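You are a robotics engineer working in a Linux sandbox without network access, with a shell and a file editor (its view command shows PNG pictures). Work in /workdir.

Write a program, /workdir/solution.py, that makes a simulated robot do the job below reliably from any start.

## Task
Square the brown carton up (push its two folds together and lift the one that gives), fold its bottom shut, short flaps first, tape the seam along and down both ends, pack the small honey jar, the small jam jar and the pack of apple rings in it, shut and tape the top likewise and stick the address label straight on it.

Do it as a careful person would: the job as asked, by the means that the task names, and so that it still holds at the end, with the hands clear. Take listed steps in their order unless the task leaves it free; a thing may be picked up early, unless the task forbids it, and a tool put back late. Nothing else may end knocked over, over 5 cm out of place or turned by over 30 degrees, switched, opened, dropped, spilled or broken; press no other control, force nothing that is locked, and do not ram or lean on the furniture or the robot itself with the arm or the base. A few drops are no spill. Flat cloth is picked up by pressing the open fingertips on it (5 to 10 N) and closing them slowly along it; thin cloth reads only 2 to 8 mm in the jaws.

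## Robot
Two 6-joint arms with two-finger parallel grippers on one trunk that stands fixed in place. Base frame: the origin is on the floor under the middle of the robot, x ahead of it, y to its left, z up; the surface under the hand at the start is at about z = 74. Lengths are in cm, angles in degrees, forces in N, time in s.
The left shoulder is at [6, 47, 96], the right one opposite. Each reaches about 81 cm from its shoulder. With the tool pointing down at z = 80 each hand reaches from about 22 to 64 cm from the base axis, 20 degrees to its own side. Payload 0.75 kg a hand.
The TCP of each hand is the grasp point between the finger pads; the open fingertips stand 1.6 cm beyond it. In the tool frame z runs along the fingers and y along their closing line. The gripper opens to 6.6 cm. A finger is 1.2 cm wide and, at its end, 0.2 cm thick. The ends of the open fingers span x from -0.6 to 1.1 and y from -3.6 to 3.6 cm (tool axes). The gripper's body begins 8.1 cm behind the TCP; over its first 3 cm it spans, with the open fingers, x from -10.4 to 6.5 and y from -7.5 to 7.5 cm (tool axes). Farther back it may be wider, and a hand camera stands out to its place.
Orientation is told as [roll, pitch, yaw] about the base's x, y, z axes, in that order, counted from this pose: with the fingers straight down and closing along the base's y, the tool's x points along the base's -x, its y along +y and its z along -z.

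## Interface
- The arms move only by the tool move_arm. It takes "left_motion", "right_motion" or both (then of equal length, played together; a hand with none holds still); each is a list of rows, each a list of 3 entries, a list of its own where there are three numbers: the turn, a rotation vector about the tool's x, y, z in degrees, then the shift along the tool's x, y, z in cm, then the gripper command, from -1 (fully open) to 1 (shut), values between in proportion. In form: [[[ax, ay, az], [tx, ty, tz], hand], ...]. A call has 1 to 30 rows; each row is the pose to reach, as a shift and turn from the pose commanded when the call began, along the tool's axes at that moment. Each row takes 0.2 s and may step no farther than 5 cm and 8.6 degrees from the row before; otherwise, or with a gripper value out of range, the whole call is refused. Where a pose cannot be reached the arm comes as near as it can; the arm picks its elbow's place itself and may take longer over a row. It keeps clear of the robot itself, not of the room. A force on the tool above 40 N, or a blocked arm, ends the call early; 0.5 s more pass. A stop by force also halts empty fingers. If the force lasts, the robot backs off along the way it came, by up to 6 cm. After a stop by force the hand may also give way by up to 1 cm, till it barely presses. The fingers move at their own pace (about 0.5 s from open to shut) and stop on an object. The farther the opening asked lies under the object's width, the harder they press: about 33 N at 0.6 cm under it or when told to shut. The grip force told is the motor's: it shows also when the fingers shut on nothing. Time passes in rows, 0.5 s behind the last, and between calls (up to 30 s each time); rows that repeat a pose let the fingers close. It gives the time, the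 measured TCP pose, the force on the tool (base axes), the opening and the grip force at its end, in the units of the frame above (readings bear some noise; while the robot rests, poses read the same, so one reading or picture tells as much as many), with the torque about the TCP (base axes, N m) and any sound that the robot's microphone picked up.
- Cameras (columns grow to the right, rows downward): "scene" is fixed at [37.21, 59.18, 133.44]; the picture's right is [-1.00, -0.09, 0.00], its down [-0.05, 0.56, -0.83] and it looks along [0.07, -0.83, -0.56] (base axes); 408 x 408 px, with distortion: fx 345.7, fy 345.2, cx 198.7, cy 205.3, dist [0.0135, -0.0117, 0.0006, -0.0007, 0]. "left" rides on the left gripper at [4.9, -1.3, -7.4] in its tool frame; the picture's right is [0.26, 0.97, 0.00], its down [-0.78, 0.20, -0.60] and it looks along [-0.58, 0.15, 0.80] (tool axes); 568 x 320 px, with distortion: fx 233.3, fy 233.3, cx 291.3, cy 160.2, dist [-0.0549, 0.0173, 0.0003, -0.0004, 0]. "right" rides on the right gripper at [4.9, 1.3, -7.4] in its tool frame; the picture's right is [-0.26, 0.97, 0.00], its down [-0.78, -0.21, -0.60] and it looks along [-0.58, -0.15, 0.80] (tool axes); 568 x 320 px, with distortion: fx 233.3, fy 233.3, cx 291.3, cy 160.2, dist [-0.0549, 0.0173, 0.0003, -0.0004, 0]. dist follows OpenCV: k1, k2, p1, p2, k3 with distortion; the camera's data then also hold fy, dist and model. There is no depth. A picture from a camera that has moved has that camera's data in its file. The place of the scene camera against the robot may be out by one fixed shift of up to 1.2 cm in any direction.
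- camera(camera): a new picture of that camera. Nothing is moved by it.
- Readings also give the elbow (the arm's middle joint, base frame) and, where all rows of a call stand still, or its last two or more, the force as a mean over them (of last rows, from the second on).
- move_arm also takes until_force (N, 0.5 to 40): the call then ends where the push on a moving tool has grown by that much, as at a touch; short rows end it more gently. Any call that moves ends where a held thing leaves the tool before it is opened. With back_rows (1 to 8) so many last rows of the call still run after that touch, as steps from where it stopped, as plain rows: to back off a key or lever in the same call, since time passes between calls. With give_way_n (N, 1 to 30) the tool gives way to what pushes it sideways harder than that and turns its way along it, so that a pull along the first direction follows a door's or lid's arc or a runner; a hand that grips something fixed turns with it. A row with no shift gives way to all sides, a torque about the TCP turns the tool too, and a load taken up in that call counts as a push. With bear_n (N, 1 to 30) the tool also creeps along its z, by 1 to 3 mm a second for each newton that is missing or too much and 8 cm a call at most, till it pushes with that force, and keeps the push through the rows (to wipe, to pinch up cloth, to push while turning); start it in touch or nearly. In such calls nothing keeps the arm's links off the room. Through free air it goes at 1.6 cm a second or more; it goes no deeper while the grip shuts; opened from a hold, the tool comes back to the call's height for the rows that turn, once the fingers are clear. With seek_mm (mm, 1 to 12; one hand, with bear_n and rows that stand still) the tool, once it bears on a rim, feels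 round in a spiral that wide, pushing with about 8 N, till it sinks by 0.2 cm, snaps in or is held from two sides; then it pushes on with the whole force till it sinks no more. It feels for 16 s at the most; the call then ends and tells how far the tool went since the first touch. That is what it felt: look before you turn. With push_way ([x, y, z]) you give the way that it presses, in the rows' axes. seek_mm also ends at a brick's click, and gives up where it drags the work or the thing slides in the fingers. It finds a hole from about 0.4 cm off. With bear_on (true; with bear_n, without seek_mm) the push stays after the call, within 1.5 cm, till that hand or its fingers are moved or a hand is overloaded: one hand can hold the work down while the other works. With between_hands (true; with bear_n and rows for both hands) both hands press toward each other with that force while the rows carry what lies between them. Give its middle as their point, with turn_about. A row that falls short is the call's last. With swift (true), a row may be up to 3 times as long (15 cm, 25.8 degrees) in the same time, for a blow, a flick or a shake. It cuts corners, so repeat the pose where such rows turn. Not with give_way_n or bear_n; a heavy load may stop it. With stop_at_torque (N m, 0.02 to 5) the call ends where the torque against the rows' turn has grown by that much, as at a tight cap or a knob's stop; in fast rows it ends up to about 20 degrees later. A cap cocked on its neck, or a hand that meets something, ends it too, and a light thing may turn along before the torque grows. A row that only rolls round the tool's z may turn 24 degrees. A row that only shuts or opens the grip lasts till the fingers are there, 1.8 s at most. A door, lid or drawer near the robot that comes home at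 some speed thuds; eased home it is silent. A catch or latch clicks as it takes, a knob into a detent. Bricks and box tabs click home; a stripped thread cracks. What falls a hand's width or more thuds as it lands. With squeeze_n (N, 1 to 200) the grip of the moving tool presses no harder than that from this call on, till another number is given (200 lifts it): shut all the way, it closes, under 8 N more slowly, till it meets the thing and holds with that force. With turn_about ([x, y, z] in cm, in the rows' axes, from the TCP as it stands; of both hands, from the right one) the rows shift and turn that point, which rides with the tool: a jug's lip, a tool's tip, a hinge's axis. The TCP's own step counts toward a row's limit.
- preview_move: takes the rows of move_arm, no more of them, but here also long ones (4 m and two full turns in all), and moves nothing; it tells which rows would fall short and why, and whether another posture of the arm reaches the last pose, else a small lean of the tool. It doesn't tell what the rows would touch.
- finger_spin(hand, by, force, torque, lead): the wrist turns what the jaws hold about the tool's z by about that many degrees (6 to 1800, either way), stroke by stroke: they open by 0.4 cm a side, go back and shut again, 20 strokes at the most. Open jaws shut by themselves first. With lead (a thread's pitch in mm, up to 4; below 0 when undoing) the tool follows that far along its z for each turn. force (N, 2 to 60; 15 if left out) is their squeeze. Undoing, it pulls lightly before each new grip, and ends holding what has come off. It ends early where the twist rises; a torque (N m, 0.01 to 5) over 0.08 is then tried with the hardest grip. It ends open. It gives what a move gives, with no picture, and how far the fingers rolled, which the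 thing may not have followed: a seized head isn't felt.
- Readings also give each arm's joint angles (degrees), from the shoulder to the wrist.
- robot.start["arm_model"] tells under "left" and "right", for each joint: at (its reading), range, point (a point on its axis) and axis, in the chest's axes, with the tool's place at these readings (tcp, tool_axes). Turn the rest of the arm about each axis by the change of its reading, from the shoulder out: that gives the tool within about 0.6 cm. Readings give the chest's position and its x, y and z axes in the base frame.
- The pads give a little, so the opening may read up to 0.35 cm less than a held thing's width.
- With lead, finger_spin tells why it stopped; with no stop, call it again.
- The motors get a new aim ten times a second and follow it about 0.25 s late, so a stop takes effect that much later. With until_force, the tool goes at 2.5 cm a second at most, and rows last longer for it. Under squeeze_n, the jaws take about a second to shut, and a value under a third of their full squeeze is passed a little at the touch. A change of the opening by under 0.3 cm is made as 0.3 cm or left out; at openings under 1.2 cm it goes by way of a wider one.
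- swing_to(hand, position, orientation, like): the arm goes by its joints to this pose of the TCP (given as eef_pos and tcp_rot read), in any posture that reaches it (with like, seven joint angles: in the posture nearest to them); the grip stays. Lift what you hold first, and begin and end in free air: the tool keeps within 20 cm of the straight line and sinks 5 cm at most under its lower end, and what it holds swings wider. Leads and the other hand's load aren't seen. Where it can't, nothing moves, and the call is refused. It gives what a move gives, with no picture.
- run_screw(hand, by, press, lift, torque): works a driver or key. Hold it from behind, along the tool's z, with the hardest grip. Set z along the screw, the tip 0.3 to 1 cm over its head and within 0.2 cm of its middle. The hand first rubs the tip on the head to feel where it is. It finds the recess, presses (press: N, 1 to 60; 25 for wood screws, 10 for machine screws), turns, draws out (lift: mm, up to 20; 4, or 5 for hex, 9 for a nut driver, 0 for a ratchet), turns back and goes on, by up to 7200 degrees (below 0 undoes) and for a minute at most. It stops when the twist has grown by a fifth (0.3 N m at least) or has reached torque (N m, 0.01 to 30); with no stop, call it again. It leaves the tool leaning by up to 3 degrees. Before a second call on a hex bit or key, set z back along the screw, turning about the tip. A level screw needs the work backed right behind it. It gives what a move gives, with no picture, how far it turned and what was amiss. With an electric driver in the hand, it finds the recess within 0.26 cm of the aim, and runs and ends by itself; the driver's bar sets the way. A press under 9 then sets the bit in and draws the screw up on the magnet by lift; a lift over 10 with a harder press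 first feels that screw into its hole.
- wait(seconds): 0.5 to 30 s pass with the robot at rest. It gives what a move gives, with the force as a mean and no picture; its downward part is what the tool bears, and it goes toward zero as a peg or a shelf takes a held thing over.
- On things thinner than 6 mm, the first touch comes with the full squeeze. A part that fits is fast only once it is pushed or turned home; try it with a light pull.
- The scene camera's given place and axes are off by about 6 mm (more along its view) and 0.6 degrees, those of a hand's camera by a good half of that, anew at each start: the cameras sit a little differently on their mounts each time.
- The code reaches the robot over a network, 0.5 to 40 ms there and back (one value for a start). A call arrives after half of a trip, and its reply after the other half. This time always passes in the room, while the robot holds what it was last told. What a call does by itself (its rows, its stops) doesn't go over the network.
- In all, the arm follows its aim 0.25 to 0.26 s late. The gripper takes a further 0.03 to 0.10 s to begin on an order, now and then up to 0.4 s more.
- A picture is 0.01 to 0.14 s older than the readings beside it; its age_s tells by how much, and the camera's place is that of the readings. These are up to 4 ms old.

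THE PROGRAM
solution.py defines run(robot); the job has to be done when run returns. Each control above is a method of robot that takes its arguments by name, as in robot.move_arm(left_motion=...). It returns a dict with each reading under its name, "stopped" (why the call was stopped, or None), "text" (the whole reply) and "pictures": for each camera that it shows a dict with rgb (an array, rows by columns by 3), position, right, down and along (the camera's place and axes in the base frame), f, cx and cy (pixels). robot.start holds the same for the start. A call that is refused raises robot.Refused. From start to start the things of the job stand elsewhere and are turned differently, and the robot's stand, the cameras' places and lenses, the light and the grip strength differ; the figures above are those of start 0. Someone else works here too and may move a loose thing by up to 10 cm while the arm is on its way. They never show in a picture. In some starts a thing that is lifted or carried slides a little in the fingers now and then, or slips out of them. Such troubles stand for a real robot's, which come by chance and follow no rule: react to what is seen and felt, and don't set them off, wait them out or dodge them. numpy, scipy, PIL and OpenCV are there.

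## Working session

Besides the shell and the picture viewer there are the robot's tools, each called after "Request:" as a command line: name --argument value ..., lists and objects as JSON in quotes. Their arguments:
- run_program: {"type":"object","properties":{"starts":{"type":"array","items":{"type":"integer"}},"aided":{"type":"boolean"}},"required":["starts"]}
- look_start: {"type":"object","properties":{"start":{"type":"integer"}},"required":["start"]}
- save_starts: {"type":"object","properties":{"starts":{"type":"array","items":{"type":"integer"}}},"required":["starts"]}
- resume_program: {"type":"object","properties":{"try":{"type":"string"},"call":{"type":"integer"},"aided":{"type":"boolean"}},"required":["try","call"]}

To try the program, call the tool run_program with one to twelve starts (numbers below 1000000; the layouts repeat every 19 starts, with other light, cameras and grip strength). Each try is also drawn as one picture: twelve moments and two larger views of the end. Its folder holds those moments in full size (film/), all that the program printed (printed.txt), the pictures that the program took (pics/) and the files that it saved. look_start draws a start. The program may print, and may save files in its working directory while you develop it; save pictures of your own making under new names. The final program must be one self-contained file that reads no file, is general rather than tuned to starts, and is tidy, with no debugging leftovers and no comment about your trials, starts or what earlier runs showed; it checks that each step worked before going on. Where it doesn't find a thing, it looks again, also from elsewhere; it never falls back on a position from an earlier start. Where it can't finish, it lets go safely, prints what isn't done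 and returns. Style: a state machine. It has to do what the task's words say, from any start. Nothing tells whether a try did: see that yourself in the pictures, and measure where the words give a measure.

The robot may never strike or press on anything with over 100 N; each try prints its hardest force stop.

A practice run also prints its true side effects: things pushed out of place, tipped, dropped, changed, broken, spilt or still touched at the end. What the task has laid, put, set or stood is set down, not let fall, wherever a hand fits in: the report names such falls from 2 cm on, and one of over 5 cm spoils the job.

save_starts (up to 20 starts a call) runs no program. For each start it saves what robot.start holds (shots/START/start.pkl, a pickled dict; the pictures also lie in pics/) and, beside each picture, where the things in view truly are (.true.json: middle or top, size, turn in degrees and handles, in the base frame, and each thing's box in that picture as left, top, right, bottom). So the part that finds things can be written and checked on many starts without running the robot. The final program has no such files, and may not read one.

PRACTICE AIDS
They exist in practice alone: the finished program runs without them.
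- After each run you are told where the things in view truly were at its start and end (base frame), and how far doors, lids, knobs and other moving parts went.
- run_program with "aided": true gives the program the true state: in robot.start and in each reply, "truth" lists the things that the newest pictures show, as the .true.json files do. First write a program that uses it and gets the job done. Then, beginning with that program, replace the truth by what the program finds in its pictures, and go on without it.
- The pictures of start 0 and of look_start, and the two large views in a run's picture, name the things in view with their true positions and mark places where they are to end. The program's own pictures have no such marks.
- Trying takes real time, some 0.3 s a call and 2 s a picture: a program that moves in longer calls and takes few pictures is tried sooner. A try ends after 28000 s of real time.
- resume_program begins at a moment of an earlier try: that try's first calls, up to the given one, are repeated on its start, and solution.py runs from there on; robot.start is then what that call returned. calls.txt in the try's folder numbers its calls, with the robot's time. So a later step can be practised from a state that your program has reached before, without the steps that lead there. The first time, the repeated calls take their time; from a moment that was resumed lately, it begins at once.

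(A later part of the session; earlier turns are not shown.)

```bash
cd /workdir; cat dev/src/f_bench.py; cat dev/src/d_things.py
```

```text
# ---------------------------------------------------------------- getting about and finding things

TABLE_TOP = (pose((40, 0, TABLE - 10)), vec(60, 100, 10), 0)
FURNITURE = [(pose((-10, 0, 60)), vec(25, 70, 23.5), 1.6),  # the robot's base
             (pose((6, -47, 86)), vec(0, 0, 6), 8.5),  # the foot of its right arm
             (pose((70, -12, TABLE), ry(22)) @ pose((10, 0, 15)), vec(10, 36, 20), 0),  # the placard behind the work
             (pose((60, -106, 90)), vec(40, 30, 45), 0)]  # the counter on the right, and what stands on it
WORK_ZONE = vec(40, -16, 82)

Hold = collections.namedtuple("Hold", "what pose least")  # what a hand holds, where it took it, and its least width


def supported(support, least=25, share=0.55):
    """Whether enough of an outline was found where the model puts it."""
    found, open_view = np.sum(support, axis=0)
    return found >= least and found >= share * open_view


def zone_round(place, span):
    return [(middle - span, middle + span) for middle in place[:2]]


def merit(result):
    """The samples of its outline that a fit has found, less those that it has missed."""
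    found, open_view = np.sum(result[2], axis=0)
    return 2 * found - open_view


class Bench:
    """The robot together with what it knows of the things on the table."""

    def __init__(self, robot):
        self.rig = Rig(robot)
        self.arms = self.rig.arms
        self.eyes = Eyes(self.rig)
        self.perches = {}
        self.places = {}  # of the things, by name
        self.carton = None  # the carton's place as the last step should have left it,
        self.before = None  # and as it was last seen
        self.pictures = []  # in which it was last seen
        self.doubted = None  # its place when a glance last failed to confirm it
        self.lost = set()  # things that are no longer at their places
        self.holds = {}  # by hand

    @property
    def lying(self):
        return len(self.carton) == 4

    @property
    def frame(self):
        """Of the lying carton the middle as it lay flat, of the standing one the middle of its rim."""
        return planar(*self.carton[:3 if self.lying else 4])

    # ------------------------------------------------------------ room to move

    def solids(self, without=()):
        return FURNITURE + [solid for thing in THINGS if thing.name in self.places and thing not in without
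                            for solid in thing.solids(self.places[thing.name])]

    def carton_solids(self):
        return [] if self.carton is None else [carton_solid(carton_model(self.carton))]

    def room(self, hand, poses, solids, gap=OPEN):
        """The least room that a hand has at some poses; six degrees of reach count as a centimetre."""
        slack = min(self.arms[hand].slack(M) for M in poses) / 6
        return slack if slack < -1 else min(slack, clearance(np.vstack([apply(M, hand_points(gap)) for M in poses]), solids))

    def travel(self, hand, way):
        other = self.arms[HANDS[hand == "left"]]
        M, joints, _ = other.chain(other.q)
        fore = pose((joints[2] + joints[3]) / 2, aim(joints[3] - joints[2], Z + X))
        body = [(M @ pose((-3, 0, -14)), vec(10, 7.5, 6.5), 1), (M @ pose((0, 0, -3)), vec(2, 4, 4.6), 1), (fore, vec(0, 0, 15), 5)]
        self.rig.travel(hand, way, [TABLE_TOP] + self.solids() + self.carton_solids() + body)

    def open_air(self, hand, M, floor=93):
        """Whether a pose is easy to take and well above everything on the table."""
        arm = self.arms[hand]
        q, points = arm.solve(M), apply(M, hand_points())
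        return arm.margin(q) > 8 and q[4] > 20 and np.all(points > (16, -66, floor)) and points[:, 0].max() < 60

    def choose_perches(self, scene):
        """For each idle hand a pose from which it sees the work without hiding it from the scene camera."""
        zone = cv2.convexHull(scene.project(grid([26, 56], [-38, 0], [TABLE, 91]))[0].astype(np.float32))
        for hand, ys in (("left", (36, 44, 52)), ("right", (-28, -34))):
            arm, options = self.arms[hand], []
            for offset in grid([-20, -10, 0, 10], ys, [22, 30, 38, 46]):
                for roll in heading(offset) + vec(40, 90, 140):
                    M = self.eyes.viewpoint(hand, WORK_ZONE, offset, roll)
                    if self.open_air(hand, M, 98):
                        q = arm.solve(M)
                        pixels = scene.project(np.vstack([arm.body(q), np.linspace(arm.shoulder, arm.chain(q)[1][2], 12)]))[0]
                        inside = vec(*(cv2.pointPolygonTest(zone, (float(u), float(v)), True) for u, v in pixels))
                        options.append((np.maximum(inside + 12, 0).mean() + np.linalg.norm(offset) / 20 + abs(q[[3, 5]]).sum() / 300, M))
            self.perches[hand] = min(options, key=lambda option: option[0])[1]

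    def perched(self, hand):
        return np.all(vec(*distance(self.arms[hand].tool, self.perches[hand])) < (5, 12))

    def park(self, *hands):
        for hand in hands:
            if not self.perched(hand):
                self.travel(hand, [self.perches[hand]])
            if self.arms[hand].jaws != OPEN:
                self.rig.go(hand, jaws=OPEN, hold=1, squeeze_n=200)

    def withdraw(self, hand):
        """Draw an empty hand back and up from whatever it touches."""
        M = self.arms[hand].tool
        if apply(M, hand_points())[:, 2].min() < 96:
            self.rig.go(hand, [M, shifted(backed(M, 2), Z), shifted(backed(M, 5), 8 * Z)], 0, step=1.5)

    # ------------------------------------------------------------ holding

    def miss(self, hand):
        """Where a hand's fingertips are, from where they were sent."""
        arm = self.arms[hand]
        return apply(arm.tool, Z * TIP) - apply(arm.goal, Z * TIP)

    def grip(self, hand, what, squeeze, least, most):
        """Shut a hand on something of a known width."""
        self.holds[hand] = Hold(what, self.arms[hand].goal, least)
        self.rig.go(hand, jaws=0, hold=6, squeeze_n=squeeze)
        if self.arms[hand].gap > most:
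            self.release(hand, OPEN)
            raise Trouble(f"the {hand} hand has not met the {what} as it should")
        self.check_grip(hand)

    def holding(self, hand):
        return hand in self.holds and self.arms[hand].gap >= self.holds[hand].least

    def check_grip(self, hand):
        if not self.holding(hand):
            raise Trouble(f"the {hand} hand, open by {self.arms[hand].gap} cm, does not hold the {self.holds[hand].what}")

    def release(self, hand, jaws):
        del self.holds[hand]
        self.rig.go(hand, jaws=min(jaws, OPEN), hold=3, squeeze_n=200)

    # ------------------------------------------------------------ looking

    def look(self):
        """Pictures from the scene camera and from each hand that rests on its perch."""
        return [self.eyes.take(eye) for eye in ["scene"] + [hand for hand in HANDS if self.perched(hand)]]

    def views(self, hand, target, count, reach=(34, 44), side=Z, scatter=0):
        """Pictures of a target's side from postures that differ as much as they can."""
        arm, chance, options = self.arms[hand], self.eyes.chance, []
        floor = 93 if self.carton is None or self.lying and self.carton[3] < 20 else 102
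        for _ in range(900):
            offset = rz(chance.uniform(0, 360)) @ ry(chance.uniform(0, 45)) @ Z * chance.uniform(*reach)
            M = self.eyes.viewpoint(hand, target + scatter * chance.uniform((-1, -1, 0), (1, 1, 0)), offset, chance.uniform(0, 360))
            if unit(offset) @ side > 0.4 and self.open_air(hand, M, floor):
                options.append((M, arm.solve(M) * (2, 1, 1, 1, 1.5, 0.4)))
        chosen = options[:1]
        while 0 < len(chosen) < count:
            chosen.append(max(options, key=lambda option: min(np.linalg.norm(option[1] - q) for _, q in chosen)))
        pictures = []
        for M, _ in sorted(chosen, key=lambda option: option[1][5]):
            self.travel(hand, [M])
            pictures.append(self.eyes.take(hand))
        return pictures

    def find_flat(self, pictures):
        """The place of the flat carton, or None."""
        place, _, support = max((fit(CARTON, lying_carton, place, (3, 3, 8), pictures, reaches=(22, 14, 9, 6, 4, 3))
                                 for place in search(CARTON, lying_carton, ((30, 66), (-40, 10)), range(-150, -29, 10), pictures)), key=merit)
        return place if supported(support, 50) else None

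    def fit_carton(self, guess):
        if len(guess) == 4:
            return fit(CARTON, lying_carton, guess, (2, 2, 5, 10), self.pictures)
        guess = np.r_[guess[:3], RIM_ON_BOTTOM if on_bottom(guess) else RIM_ON_FLAPS, guess[4:]]
        return fit(CARTON, standing_carton, guess, (2, 2, 5, 0.15, 3, 10, 10, 10, 10), self.pictures)

    def match_carton(self):
        """The best fit of the carton: it is as the last step should have left it, or as before, or somewhere around."""
        guesses = [self.carton] + ([] if np.array_equal(self.carton, self.before) else [self.before])
        best = max(map(self.fit_carton, guesses), key=merit)
        if supported(best[2], share=0.7):
            return best
        if self.lying:
            guesses += [np.r_[self.carton[:3], corner] for corner in (2, 25, 50, 90) if abs(corner - self.carton[3]) > 12]
        starts = [np.r_[start, guess[3:]] for guess in guesses
                  for start in search(CARTON, lambda place: carton_model(np.r_[place, guess[3:]]), zone_round(guess, 15),
                                      guess[2] + np.arange(-90, 90, 15), self.pictures, 2)]
        return max(best, *map(self.fit_carton, starts), key=merit)

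    def find_carton(self):
        """Renew the carton's place. If it does not show, and the hands are idle, they look for it from other sides."""
        self.pictures = self.look()
        place, _, support = self.match_carton()
        if not supported(support) and all(map(self.perched, HANDS)):
            self.pictures = []
            for hand in HANDS:
                self.pictures += self.views(hand, vec(*self.carton[:2], 82), 2)
                self.park(hand)
            place, _, support = self.match_carton()
        if not supported(support):
            raise Trouble("the carton is not found")
        if len(place) > 4 and not -160 < place[2] < 20:
            place = np.r_[place[:2], wrap(place[2] + 70, 180) - 70, place[3:5], np.roll(place[5:], 2)]
        self.carton, self.before = place, place.copy()

    def confirm_carton(self, leeway=1.2):
        """See by a glance that the carton is as it should be. A doubt that a good look has laid to rest is not raised again."""
        self.pictures = self.look()
        place, _, support = self.fit_carton(self.carton)
        off = np.any(abs(place - self.carton)[:4] > vec(1, 1, 4, 6) * leeway) or not supported(support, 0, 0.45)
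        known = self.doubted is not None and len(self.doubted) == len(place) and np.all(abs(self.doubted - self.carton)[:4] < (0.7, 0.7, 2, 5))
        if off and support[:, 1].sum() > 40 and not known:
            self.doubted = self.carton.copy()
            raise Trouble("the carton is not as it should be")

    def approach(self, hand, way):
        """Bring a hand to the start of a way at the carton, which may have been moved meanwhile."""
        self.travel(hand, way)
        self.confirm_carton()

    def gone(self, thing):
        """Whether the latest pictures show that a thing is no longer at its place."""
        before = self.places[thing.name]
        pictures = self.unhidden(self.pictures, before)
        if not pictures:
            return False
        place, _, support = fit(thing.parts, thing.model, before, (1, 1, 5, 0.1), pictures, reaches=(6, 4, 3))
        shares = [found / open_view for found, open_view in support if open_view >= 12]
        return bool(shares) and (max(shares) < 0.55 or np.linalg.norm(place[:2] - before[:2]) > 1.5)

    def unhidden(self, pictures, place):
        """Those pictures in which the carton does not stand in the way to a place."""
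        target = vec(*place[:2], TABLE + 5)
        return [picture for picture in pictures
                if not self.carton_solids() or clearance(np.linspace(target, picture.pose[:3, 3], 40), self.carton_solids()) > 1.5]

    def refine(self, thing, place, pictures, spread=(1.5, 1.5, 10, 0.4), reaches=(9, 6, 4, 3, 3)):
        """The thing's place near the given one, how well the pictures show it there, and their support."""
        pictures = self.unhidden(pictures, place) or pictures
        place, _, support = fit(thing.parts, thing.model, place, spread, pictures, reaches=reaches)
        alike = np.mean([likeness(picture, thing.parts, thing.model(place), np.zeros((1, 3))) for picture in pictures])
        return place, max(alike, 0) * support[:, 0].sum(), support

    def best_match(self, thing, zone, pictures):
        """The place in a zone at which the pictures best show a thing, and how well they do. No two goods share a place."""
        taken = [self.places[other.name][:2] for other in GOODS
                 if thing in GOODS and other is not thing and other.name in self.places and other.name not in self.lost]

        def best(starts):
            options = (self.refine(thing, np.r_[start, thing.foot], pictures) for start in starts)
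            return max(((place, quality * all(np.linalg.norm(place[:2] - spot) > 4 for spot in taken)) for place, quality, _ in options),
                       key=lambda option: option[1])

        place = best(search(thing.parts, thing.model, zone, thing.yaws, pictures, 3 + len(taken)))[0]
        return best(place[:3] + rz(place[2]) @ shift for shift in (0 * X, 2.5 * X, -2.5 * X, 2.5 * Y, -2.5 * Y, 180 * Z))

    def find_things(self, things, hand):
        """Look for things where they were last or where such things stand, then all over the table."""
        missing = list(things)
        for attempt in range(3):
            known = [self.places[thing.name][:2] for thing in missing if thing.name in self.places]
            target = np.mean(known or np.transpose(missing[0].zone), axis=0)
            pictures = [self.eyes.take("scene")] + self.views(hand, vec(*target, 78), 4, (32 + 4 * attempt, 40 + 4 * attempt))
            for thing in list(missing):
                zone = zone_round(self.places[thing.name], 15) if thing.name in self.places else thing.zone
                place, quality = self.best_match(thing, WHOLE_TABLE if attempt == 2 else zone, pictures)
                if quality > thing.quality:
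                    self.places[thing.name] = place
                    self.lost.discard(thing.name)
                    missing.remove(thing)
            self.park(hand)
            if not missing:
                return
        raise Trouble("not found: " + ", ".join(thing.name for thing in missing))

    def find_fallen(self, kinds, hand):
        """Look all around where a thing fell, then closely at the likeliest spot. Returns which of its kinds lies there."""
        place = self.places[kinds[0].name]
        for span, count in ((32, 7), (5, 4)):
            pictures = [self.eyes.take("scene")] + self.views(hand, vec(*place[:2], 78), count, scatter=span / 2)
            zone = [np.clip(ends, *limits) for ends, limits in zip(zone_round(place, span), WHOLE_TABLE)]
            kind, place, quality = max(((kind, *self.best_match(kind, zone, pictures)) for kind in kinds), key=lambda option: option[2])
        if quality < kind.quality:
            raise Trouble(f"the fallen {kind.name} is not found")
        self.places[kind.name] = place
        return kind

    def close_look(self, thing, hand):
        """Renew a thing's place from the hand that hovers over it. Returns by how much that moves it."""
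        before = self.places[thing.name]
        pictures = [self.eyes.take("scene"), self.eyes.take(hand)]
        place, _, support = self.refine(thing, before, pictures, (1, 1, 5, 0.1), (14, 9, 6, 4, 3))
        if not supported(support[-1:], 7, 0.35):
            self.find_things([thing], hand)
            raise Trouble(f"the {thing.name} had to be looked for anew")
        self.places[thing.name] = place
        return planar(*place) @ inverse(planar(*before))

    def tape_seen(self):
        """For spots along the tape's track, from the near wall over the top to the far wall: whether they differ from the card beside them."""
        track = np.r_[-13.3, -11.6, np.linspace(-9, 9, 10), 11.6, 13.3]
        u = np.clip(track, -10.35, 10.35)
        spots = np.stack(np.broadcast_arrays(u[:, None], vec(-4.2, -1, 1, 4.2), (CARD + abs(u) - abs(track))[:, None]), -1)
        normals = np.where((abs(track) > 10.35)[:, None], np.sign(u)[:, None] * X, Z)
        contrast = np.zeros(len(track))
        for picture in self.pictures:
            pixels, seen = picture.project(apply(self.frame, spots))
            rays = apply(inverse(self.frame), picture.pose[:3, 3]) - spots[:, 0]
            facing = (rays * normals).sum(1) > 0.12 * np.linalg.norm(rays, axis=1)
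            light = np.log(picture.sample(picture.rgb, pixels) + 5)
            light -= light.mean(2, keepdims=True)
            differences = np.linalg.norm(light[:, [1, 2]] - light[:, [0, 3]], axis=2).min(1)
            contrast = np.maximum(contrast, differences * (facing & seen.all(1) & (picture.share("dark", pixels).max(1) < 0.5)))
        return contrast
# ---------------------------------------------------------------- the things

CARD = 0.35
FLAP = 7.15
HINGE = (4.8, 4.42)  # height of the long and of the short flaps' creases over the middle of the walls


def carton_parts():
    parts = []
    for i in range(4):
        half = (10.0, 7.0)[i % 2]
        parts.append(block((-half, half), (-HINGE[i % 2], HINGE[i % 2]), (-CARD, 0), "card", 0.8))
        parts += [block((-half + (0.05, 0.39)[i % 2], half - (0.05, 0.39)[i % 2]), (0, FLAP), (-CARD / 2, CARD / 2), "card", 0.8)] * 2
    return parts


CARTON = carton_parts()


def carton_places(M, corner, upper, lower):
    """Poses of the walls and flaps. M lies in the middle of the tube with y along it, corner is the
    angle between the walls, upper and lower are the angles of the flaps toward +y and -y."""
    c, s = cos(corner), sin(corner)
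    places = []
    walls = [((-7 * c, 0, -7 * s), 0), ((10, 0, 0), corner), ((7 * c, 0, 7 * s), 180), ((-10, 0, 0), 180 + corner)]
    for i, (middle, turn) in enumerate(walls):
        wall = M @ pose(middle, ry(-turn))
        places += [wall, wall @ pose((0, HINGE[i % 2], -CARD / 2), rx(upper[i])),
                   wall @ pose((0, -HINGE[i % 2], -CARD / 2), rz(180) @ rx(lower[i]))]
    return places


def lying_carton(place):
    """The carton on its front wall, from x, y and yaw of its middle when flat, and the angle of its corners."""
    corner = place[3] if len(place) > 3 else 2
    M = planar(*place[:3]) @ pose((7 * cos(corner) - 7, 0, CARD + 7 * sin(corner)))
    return carton_places(M, corner, [0] * 4, [0] * 4)


RIM_ON_FLAPS, RIM_ON_BOTTOM = TABLE + 16.75, TABLE + 9.9
FAR_LONG, FAR_SHORT, NEAR_LONG, NEAR_SHORT = 5, 6, 7, 8  # the upper flaps at +w, +u, -w and -u
LONGS, SHORTS = [FAR_LONG, NEAR_LONG], [FAR_SHORT, NEAR_SHORT]


def on_bottom(place):
    return len(place) > 4 and place[3] < RIM_ON_BOTTOM + 3


def standing_carton(place):
    """The upright carton, from x, y, yaw and height of its rim, its corners' angle and its upper flaps' angles."""
    M = planar(*place[:4]) @ pose((0, 0, -HINGE[0]), rx(90))
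    return carton_places(M, place[4], place[5:], [90 * on_bottom(place)] * 4)


def carton_model(place):
    return standing_carton(place) if len(place) > 4 else lying_carton(place)


def carton_points(places):
    return np.vstack([apply(M, part.points[::3]) for part, M in zip(CARTON, places)])


def carton_solid(places):
    """A block around the whole carton."""
    points = apply(inverse(places[0]), carton_points(places))
    return places[0] @ pose((points.min(0) + points.max(0)) / 2), np.ptp(points, axis=0) / 2, 0


class Thing:
    """A rigid thing on the table. Its place is x, y, yaw and the height of its foot."""

    def __init__(self, name, parts, solids, yaws, zone, quality, foot=TABLE, lie=np.eye(4)):
        self.name, self.parts, self.shapes, self.yaws, self.zone, self.foot = name, parts, solids, yaws, zone, foot
        self.quality = quality  # that a find must have to be believed
        self.lie = lie  # how it is turned over

    def model(self, place):
        return [planar(*np.r_[place, self.foot][:4]) @ self.lie] * len(self.parts)

    def solids(self, place):
        return [(self.model(place)[0] @ pose(middle), vec(*half), radius) for middle, half, radius in self.shapes]


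LEFT_ZONE, RIGHT_ZONE, WHOLE_TABLE = ((25, 66), (-10, 32)), ((33, 64), (-60, -28)), ((22, 74), (-78, 42))
JAR_SOLID = [((0, 0, 2.4), (0, 0, 2.4), 2.5), ((0, 0, 3.4), (1.8, 1.8, 3.4), 0)]

GUN = Thing("tape gun",
            [drum(3.4, 0.85, 5.4, (0.5, 5.3), "orange"), drum(3.4, 0.85, 3.7, (0.5, 5.45), "red"),
             block((-15.35, -2.6), (-2.77, -0.67), (1.4, 4.4), "red")],
            [((3.4, 0.85, 2.9), (2.2, 5.4, 2.9), 0), ((3.4, 0.85, 2.9), (5.4, 2.2, 2.9), 0), ((3.4, 0.85, 2.9), (4.2, 4.2, 2.9), 0),
             ((11.2, -3.6, 2.9), (4.2, 2.7, 2.9), 0), ((-9.3, -1.72, 2.2), (6.1, 1.2, 2.2), 0)],
            range(-50, 51, 10), RIGHT_ZONE, 100)
GUN_PLATE = Prism([(-3.9, -3.5), (14.2, -5.8), (14.6, -4.9), (6.7, 2.1), (-3.9, 2.1)], 0, 0.4, "hidden")
FALLEN_GUNS = GUN_ON_PLATE, GUN_ON_ROLL, GUN_ON_EDGE = [
    Thing(GUN.name, GUN.parts + [GUN_PLATE], GUN.shapes, range(-180, 180, 20), WHOLE_TABLE, 70, lie=pose(height * Z, R) @ pose(-2.9 * Z))
    for height, R in ((2.9, np.eye(3)), (2.7, ry(-3.7) @ rx(180)), (5.6, ry(-23.5) @ rx(-90)))]
HONEY = Thing("honey jar", [drum(0, 0, 2.35, (5.5, 6.8), "yellow"), drum(0, 0, 2.45, (0, 5.2), "hidden")],
              JAR_SOLID, [0], LEFT_ZONE, 12, TABLE + 0.8)
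JAM = Thing("jam jar", [drum(0, 0, 2.38, (5.5, 6.8), "pale"), drum(0, 0, 2.4, (4.1, 5.2), "red"), drum(0, 0, 2.45, (0, 4.1), "hidden")],
            JAR_SOLID, [0], LEFT_ZONE, 20, TABLE + 0.8)
PACK = Thing("pack of apple rings",
             [block((-3.95, 3.95), (-2.25, 2.25), (0, 7), "cream", 0.4), drum(2.26, -0.47, 1.13, (6.5, 7.01), "red")]
             + [block(ends, (-2.24, 2.24), (0, 6.99), "green", 0.4) for ends in ((-4, -3.9), (3.9, 4))],
             [((0, 0, 3.5), (4, 2.25, 3.5), 0)], range(-180, 180, 20), LEFT_ZONE, 110, TABLE + 0.8)
BOARD = Thing("board", [block((-5, 5), (-10, 10), (0, 0.8), "blue"), block((-2.5, 2.5), (-9.6, 9.6), (0.8, 7.6), "hidden")],
              [((0, 0, 0.4), (5, 10, 0.4), 0)], range(-90, 90, 10), LEFT_ZONE, 45)
FEEDER = Thing("label feeder", [block((-3.2, 3.2), (-4.8, 4.8), (7.45, 7.5), "paper", 0.4), block((-6, 6), (-1.6, 9.4), (0, 7.2), "slate")],
               [((0, 3.5, 3.75), (6, 5.9, 3.75), 0), ((0, 0, 7.4), (3.2, 4.8, 0.2), 0)], range(-140, -39, 10), LEFT_ZONE, 70)
LABEL = [block((-4.8, 4.8), (-3.2, 3.2), (0, 0.05), "paper", 0.4)]
GOODS = (HONEY, JAM, PACK)
THINGS = (GUN, FEEDER, BOARD) + GOODS
```

```bash
cd /workdir; sed -n 60,101p runs/084_start304/full.txt | cut -c1-260; echo; grep -n -B14 -A8 '390 tape' runs/084_start316/full.txt | cut -c1-260; ls runs/084_start304 | grep -E 'p5[4-9]'
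```

```text
     g(-11.5 -4.3 64.0 10.0 -1.0) is(-11.0 -0.4 -4.9) t65 F(-20 10 -4) gap2.18 TRUE(-11.6 0.2 -5.2) t63 box(-0.1 -0.1 -0.1 0.2) r
     moved 338 red tape gun (26 -1 96) (27 -2 97) -53.0 88
     g(-11.5 -4.6 55.0 4.0 -2.0) is(-11.0 -0.5 -5.9) t56 F(-13 10 -5) gap2.18 TRUE(-11.6 0.2 -6.0) t53 box(-0.1 -0.1 -0.1 0.2) 
     moved 340 red tape gun (27 -2 97) (28 -4 99) -53.0 88
     g(-11.5 -4.6 45.0 4.0 -2.0) is(-11.0 -0.6 -5.8) t46 F(-11 9 -4) gap2.18 TRUE(-11.8 0.1 -5.8) t43 box(-0.1 -0.1 -0.1 0.1) 
     moved 342 red tape gun (28 -4 99) (30 -6 100) -53.0 89
     g(-11.5 -4.6 35.0 4.0 -2.0) is(-11.3 -0.5 -5.7) t35 F(-12 8 -3) gap2.18 TRUE(-11.9 0.0 -5.6) t33 box(-0.1 -0.1 -0.1 0.2) s
     moved 344 red tape gun (30 -6 100) (31 -7 101) -52.0 90
     g(-11.9 -4.6 25.0 4.0 -2.0) is(-11.9 -0.3 -5.1) t25 F(-12 8 0) gap2.18 TRUE(-12.6 0.3 -4.9) t23 box(-0.1 -0.1 -0.1 0.2) 
345 16m tape>return_gun ....r.r....r.rr.rr....rrr.rrr...r.r.r...s...
  !! 351 return_gun:1886 row 13 (right hand): the held thing left the tool; the commanded pose is now the measured one
   at [('return_gun', 1886), ('lay_gun_down', 1869), ('glide', 407), ('go', 396), ('move', 426)] 
>> return_gun: stopped in row 13 (right hand): the held thing left the tool; the commanded pose is now the measured one
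351 16m return_gun>recover
353 16m recover>assess
     moved 354 red tape gun (31 -7 101) (45 -33 77) -1.0 176
358 17m assess>check_tape true(39.4 -17.1 -49.5)(90 90 90 90 90)
366 17m check_tape>assess (57 53 64 63 62 64 59 60 58 63 60 59 50 47)
371 17m assess>fetch_gun true(39.4 -17.1 -49.5)(90 90 90 90 90)
421 20m fetch_gun>return_gun
429 20m return_gun>assess
     moved 430 red tape gun (45 -33 77) (44 -48 77) 4.0 0
434 20m assess>fetch_gun true(39.4 -17.1 -49.5)(90 90 90 90 90)
479 23m fetch_gun>assess
484 23m assess>turn_over true(39.4 -17.1 -49.5)(90 90 90 90 90)
500 24m turn_over>assess
     moved 501 brown carton (34 -22 86) (46 -23 79) -128.0 90
505 24m assess>turn_round true(40.4 -17.9 -127.1)(90 1 0 0 -0)
518 25m turn_round>assess
     moved 519 brown carton (46 -23 79) (44 -13 79) -51.0 90
523 25m assess>choose_good true(39.1 -16.9 -50.3)(90 1 0 0 -0)
523 25m choose_good>hand_over
537 25m hand_over>assess
     moved 538 small honey jar (46 13 78) (32 1 77) 21.0 0
542 25m assess>choose_good true(39.1 -16.9 -50.3)(90 1 0 0 -0)
542 25m choose_good>put_in
  !! 552 put_in:2102 heard: thud | row 9 (right hand): the held thing left the tool; the commanded pose is now the measured one
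   at [('put_in', 2102), ('go', 396), ('move', 426), ('play', 460)] 
>> put_in: stopped in row 9 (right hand): the held thing left the tool; the commanded pose is now the measured one
552 26m put_in>recover
556 26m recover>assess
556 26m assess>take_stock LOST honey

23-282 11m fold_short>assess
24-287 11m assess>fold_short true(38.5 -16.5 -51.0)(93 -1 59 0 0)
25-302 12m fold_short>assess
26-     moved 303 brown carton (33 -21 86) (35 -23 86) -49.0 90
27-307 12m assess>fold_far_long true(40.4 -18.4 -49.1)(92 -1 58 0 61)
28-326 13m fold_far_long>assess
29-331 13m assess>turn_round true(41.3 -19.5 -49.8)(92 48 88 0 85)
30-345 14m turn_round>assess
31-     moved 346 brown carton (36 -24 86) (34 -21 86) -50.0 90
32-350 14m assess>fold_near_long true(39.0 -16.7 -50.1)(92 47 88 -0 85)
33-362 14m fold_near_long>assess
34-367 14m assess>press_shut true(39.2 -16.5 -50.1)(90 47 87 48 87)
35-378 15m press_shut>take_gun true(39.0 -16.6 -50.2)(90 90 90 90 90)
36-389 16m take_gun>tape
37:  !! 390 tape:1835 heard: thud | row 7 (right hand): the held thing left the tool; the commanded pose is now the measured one
38-   at [('tape', 1835), ('roll', 66), ('roll', 1827), ('go', 396), ('move', 426)] 
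39->> tape: stopped in row 7 (right hand): the held thing left the tool; the commanded pose is now the measured one
40-390 16m tape>recover .
41-396 16m recover>assess
42-     moved 397 red tape gun (45 -49 77) (64 -36 77) 125.0 0
43-401 16m assess>fetch_gun true(39.1 -16.8 -49.8)(90 52 87 52 87)
44-   at [('fetch_gun', 1909)] 
45->> fetch_gun: there is no room to fetch the tape gun
p540_left_assess.png
p542_right_assess.png
p547_scene_put_in.png
p549_right_put_in.png
p557_scene_take_stock.png
p560_left_take_stock.png
p564_left_take_stock.png
p567_left_take_stock.png
p570_left_take_stock.png
p573_scene_take_stock.png
p576_left_take_stock.png
p580_left_take_stock.png
p584_left_take_stock.png
p588_left_take_stock.png
p591_scene_take_stock.png
p595_left_take_stock.png
p598_left_take_stock.png
```

View /workdir/runs/084_start316/film.png

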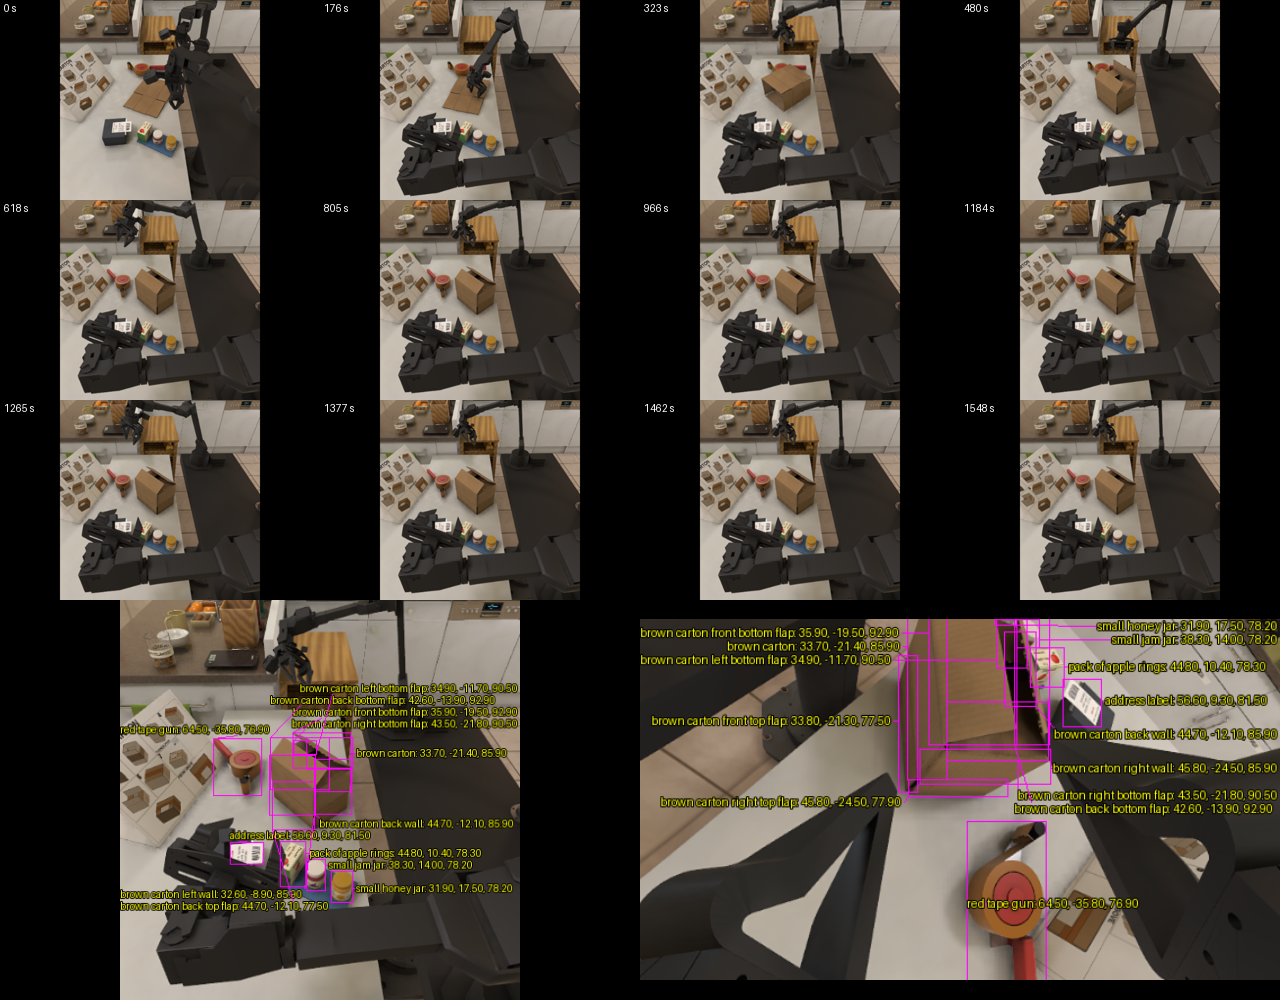

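```bash
cd /workdir
grep -hE 'check_tape>' runs/084_start*/full.txt | cut -c1-120; grep -c . /dev/null; for s in 309 311 307 303 29 17 310 312 313 314; do echo == $s; grep -E '^>>|!!|ERR|LOST|TILT' runs/084_start$s/full.txt | sed -e 's/; the commanded pose.*//' | cut -c1-135; done; grep -E '^     g\(' runs/084_start309/full.txt | head -24 | cut -c1-150
```

```text
399 17m check_tape>assess (55 58 67 68 63 63 61 58 54 59 48 45 30 23)
763 35m check_tape>assess (35 38 72 59 60 56 57 60 56 60 60 58 36 35)
399 18m check_tape>assess (59 65 61 60 59 64 61 60 59 56 58 53 48 41)
764 35m check_tape>assess (22 45 65 63 60 62 63 63 60 62 60 65 36 34)
463 19m check_tape>assess (40 48 65 59 57 59 57 56 52 45 38 41 22 19)
829 35m check_tape>assess (24 30 64 57 57 57 57 59 59 57 57 55 36 32)
366 17m check_tape>assess (57 53 64 63 62 64 59 60 58 63 60 59 50 47)
376 17m check_tape>assess (41 44 61 60 60 59 57 56 53 50 45 46 29 19)
795 35m check_tape>assess (1 1 61 59 57 56 55 55 54 51 47 45 26 21)
904 42m check_tape>assess (18 24 62 59 58 57 57 55 54 51 49 44 23 18)
375 16m check_tape>assess (58 61 64 61 61 60 58 60 59 59 59 58 62 62)
736 33m check_tape>assess (44 47 64 61 60 58 61 60 60 59 59 59 39 35)
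410 18m check_tape>assess (64 62 61 61 61 62 61 63 60 62 60 58 1 0)
520 24m check_tape>assess (68 67 63 61 60 62 60 62 59 58 57 52 27 25)
888 41m check_tape>assess (13 46 62 62 60 62 60 60 58 56 57 54 26 23)
994 48m check_tape>assess (11 49 65 62 63 61 62 63 62 59 57 56 35 29)
376 17m check_tape>assess (56 58 64 59 60 59 60 59 60 60 57 59 54 52)
740 33m check_tape>assess (22 28 69 60 61 61 61 59 58 59 58 57 38 33)
426 18m check_tape>assess (67 68 64 58 60 56 57 56 56 59 57 60 47 44)
789 35m check_tape>assess (64 72 63 60 61 58 58 58 56 56 59 61 39 32)
420 18m check_tape>assess (66 67 64 61 62 63 61 61 59 54 55 48 26 22)
742 34m check_tape>assess (34 39 63 61 62 61 58 60 56 58 59 59 37 32)
392 17m check_tape>assess (43 50 64 61 61 59 62 58 57 56 52 44 30 24)
789 35m check_tape>assess (25 30 62 60 58 56 60 54 55 57 54 51 30 30)
0
== 309
  !! 149 square:1644 row 16 (left hand):  at 46 N
== 311
  !! 178 swing_to refused it found no way there; nothing moved
== 307
>> put_in: the pack of apple rings had to be looked for anew
>> check_tape: the tape is incomplete
== 303
194 8m assess>take_stock LOST pack true(38.9 -16.9 -50.5)(90 0 -0 0 0)
216 8m assess>take_stock LOST pack true(38.9 -16.9 -50.5)(90 0 -0 0 0)
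259 10m assess>take_stock LOST pack true(38.5 -16.7 -50.3)(91 0 58 0 0)
298 11m assess>take_stock LOST jam true(39.4 -17.3 -49.9)(91 0 58 0 57)
== 29
  !! 202 swing_to refused it found no way there; nothing moved
== 17
  !! 181 overbend:1660 stopped (right hand):  at 44 N
  !! 416 turn_over:1984 row 5 (right hand):  at 41 N
== 310
>> check_tape: the tape is incomplete
525 24m assess>turn_over true(39.7 -16.7 -47.7)(90 90 90 90 90) ERR(0.1 -0.0 -0.3 0.0)(-1 -7 0 -12 0)
>> check_tape: the tape is incomplete
== 312
  !! 200 square:1644 row 9 (left hand):  at 40 N
== 313
  !! 204 overbend:1660 stopped (right hand):  at 42 N
== 314
  !! 538 hand_over:2078 row 4 (left hand): the held thing left the tool
>> hand_over: stopped in row 4 (left hand): the held thing left the tool
541 23m assess>take_stock LOST pack
     g(15.0 3.0 -40.0 0.0 0.0) is(15.2 -0.3 2.6) t-40 F(-11 -8 -8) gap2.16 TRUE(15.5 -1.0 2.9) t-39 box(-0.1 -0.0 -0.1 0.2) 
     g(15.0 3.0 -40.0 0.0 0.0) is(15.2 -0.2 1.9) t-41 F(13 10 -2) gap2.16 TRUE(15.5 0.3 1.8) t-40 box(-0.1 -0.0 -0.1 0.2) 
     g(13.0 -2.1 -62.0 0.0 0.0) is(13.0 -0.2 -2.7) t-62 F(-11 -8 -3) gap2.16 TRUE(13.1 0.4 -2.8) t-61 box(-0.1 -0.0 -0.1 0.2) 
     g(11.5 -2.1 -62.0 0.0 0.0) is(11.5 -0.2 -3.3) t-63 F(12 8 -8) gap2.16 TRUE(11.6 0.3 -3.3) t-62 box(-0.1 -0.0 -0.1 0.2) 
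     g(11.5 -2.1 -62.0 -6.0 0.0) is(11.3 -0.2 -3.1) t-62 F(18 7 -8) gap2.16 TRUE(11.6 0.5 -3.3) t-61 box(-0.1 -0.0 -0.1 0.2) r
     g(11.5 -1.5 -68.0 -5.0 4.0) is(11.4 -0.1 -1.2) t-69 F(-6 -7 -3) gap2.16 TRUE(11.5 0.5 -1.4) t-67 box(-0.1 -0.0 -0.1 0.2) r
     g(11.5 0.5 -68.0 -5.0 4.0) is(11.0 -0.0 0.8) t-70 F(2 1 -8) gap2.16 TRUE(11.2 0.5 0.6) t-69 box(-0.1 0.0 -0.1 0.2) 
     g(11.3 1.3 -65.0 -5.0 4.0) is(10.6 -0.0 1.2) t-67 F(10 6 -8) gap2.16 TRUE(10.8 0.4 0.9) t-66 box(-0.1 0.0 -0.1 0.3) 
     g(10.3 2.2 -45.0 -5.0 1.0) is(9.4 -0.2 1.7) t-47 F(11 9 -4) gap2.16 TRUE(9.6 0.3 1.5) t-45 box(-0.1 0.0 -0.1 0.3) 
     g(9.3 1.7 -25.0 -4.0 -4.0) is(8.5 -0.1 1.4) t-27 F(8 9 2) gap2.16 TRUE(8.9 0.5 1.3) t-25 box(-0.1 0.0 -0.1 0.3) r
     g(7.0 1.5 -10.0 -3.0 -7.0) is(6.3 -0.5 1.1) t-11 F(5 8 5) gap2.16 TRUE(6.4 0.1 1.4) t-11 box(-0.1 0.0 -0.1 0.3) rr
     g(2.0 1.5 -10.0 -3.0 -9.0) is(1.4 -0.5 1.1) t-11 F(5 7 7) gap2.16 TRUE(1.7 0.1 1.3) t-10 box(-0.1 0.0 -0.1 0.3) rr
     g(-4.0 1.5 0.0 -2.0 -8.0) is(-4.3 -0.6 1.0) t-0 F(1 0 -3) gap2.16 TRUE(-4.2 0.2 1.3) t-0 box(-0.2 -0.1 -0.1 -0.5) rrr
     g(-9.3 1.5 25.0 -1.0 -7.0) is(-9.3 -0.2 1.0) t25 F(6 -6 -1) gap2.16 TRUE(-9.0 0.5 1.3) t26 box(-0.2 -0.1 -0.1 -0.5) rrr
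     g(-10.8 1.4 45.0 0.0 -6.0) is(-11.6 -0.5 0.0) t44 F(6 -7 -6) gap2.16 TRUE(-11.1 0.1 0.4) t45 box(-0.2 -0.1 -0.1 -0.5) 
     g(-11.4 0.7 60.0 5.0 -5.0) is(-11.5 -0.6 -0.8) t59 F(6 -7 -6) gap2.16 TRUE(-11.5 -0.2 -0.8) t58 box(-0.2 -0.1 -0.1 -0.5) r
     g(-11.5 0.0 69.0 10.0 -2.0) is(-11.2 -0.3 -0.6) t69 F(1 -7 -2) gap2.18 TRUE(-11.5 0.1 -1.0) t66 box(-0.2 -0.1 -0.1 -0.5) 
     g(-11.5 -2.0 69.0 10.0 -1.0) is(-11.3 -0.4 -2.4) t69 F(-8 -1 1) gap2.18 TRUE(-11.6 -0.1 -2.9) t67 box(-0.2 -0.1 -0.1 -0.5) r
     g(-11.5 -4.3 64.0 10.0 -1.0) is(-11.2 -0.4 -4.8) t65 F(-20 7 -3) gap2.18 TRUE(-11.5 -0.1 -5.1) t63 box(-0.2 -0.1 -0.1 -0.5) r
     g(-11.5 -4.6 55.0 4.0 -2.0) is(-11.2 -0.4 -5.8) t56 F(-12 7 -5) gap2.18 TRUE(-11.7 0.0 -6.2) t53 box(-0.2 -0.1 -0.1 -0.5) 
     g(-11.5 -4.6 45.0 4.0 -2.0) is(-11.2 -0.5 -5.8) t46 F(-11 8 -4) gap2.18 TRUE(-11.7 -0.1 -6.0) t44 box(-0.2 -0.1 -0.1 -0.5) 
     g(-11.5 -4.6 35.0 4.0 -2.0) is(-11.5 -0.3 -5.5) t35 F(-11 7 -2) gap2.18 TRUE(-12.1 0.1 -5.6) t33 box(-0.2 -0.1 -0.1 -0.5) s
     g(-11.9 -4.6 25.0 4.0 -2.0) is(-12.1 -0.3 -5.0) t25 F(-11 8 -0) gap2.18 TRUE(-12.6 -0.0 -5.0) t23 box(-0.2 -0.1 -0.1 -0.5) 
     g(15.0 3.0 -40.0 0.0 0.0) is(15.2 -0.3 2.6) t-40 F(-9 -8 -6) gap2.16 TRUE(15.6 -0.5 3.0) t-39 box(-0.1 0.0 -0.1 0.0) 
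```

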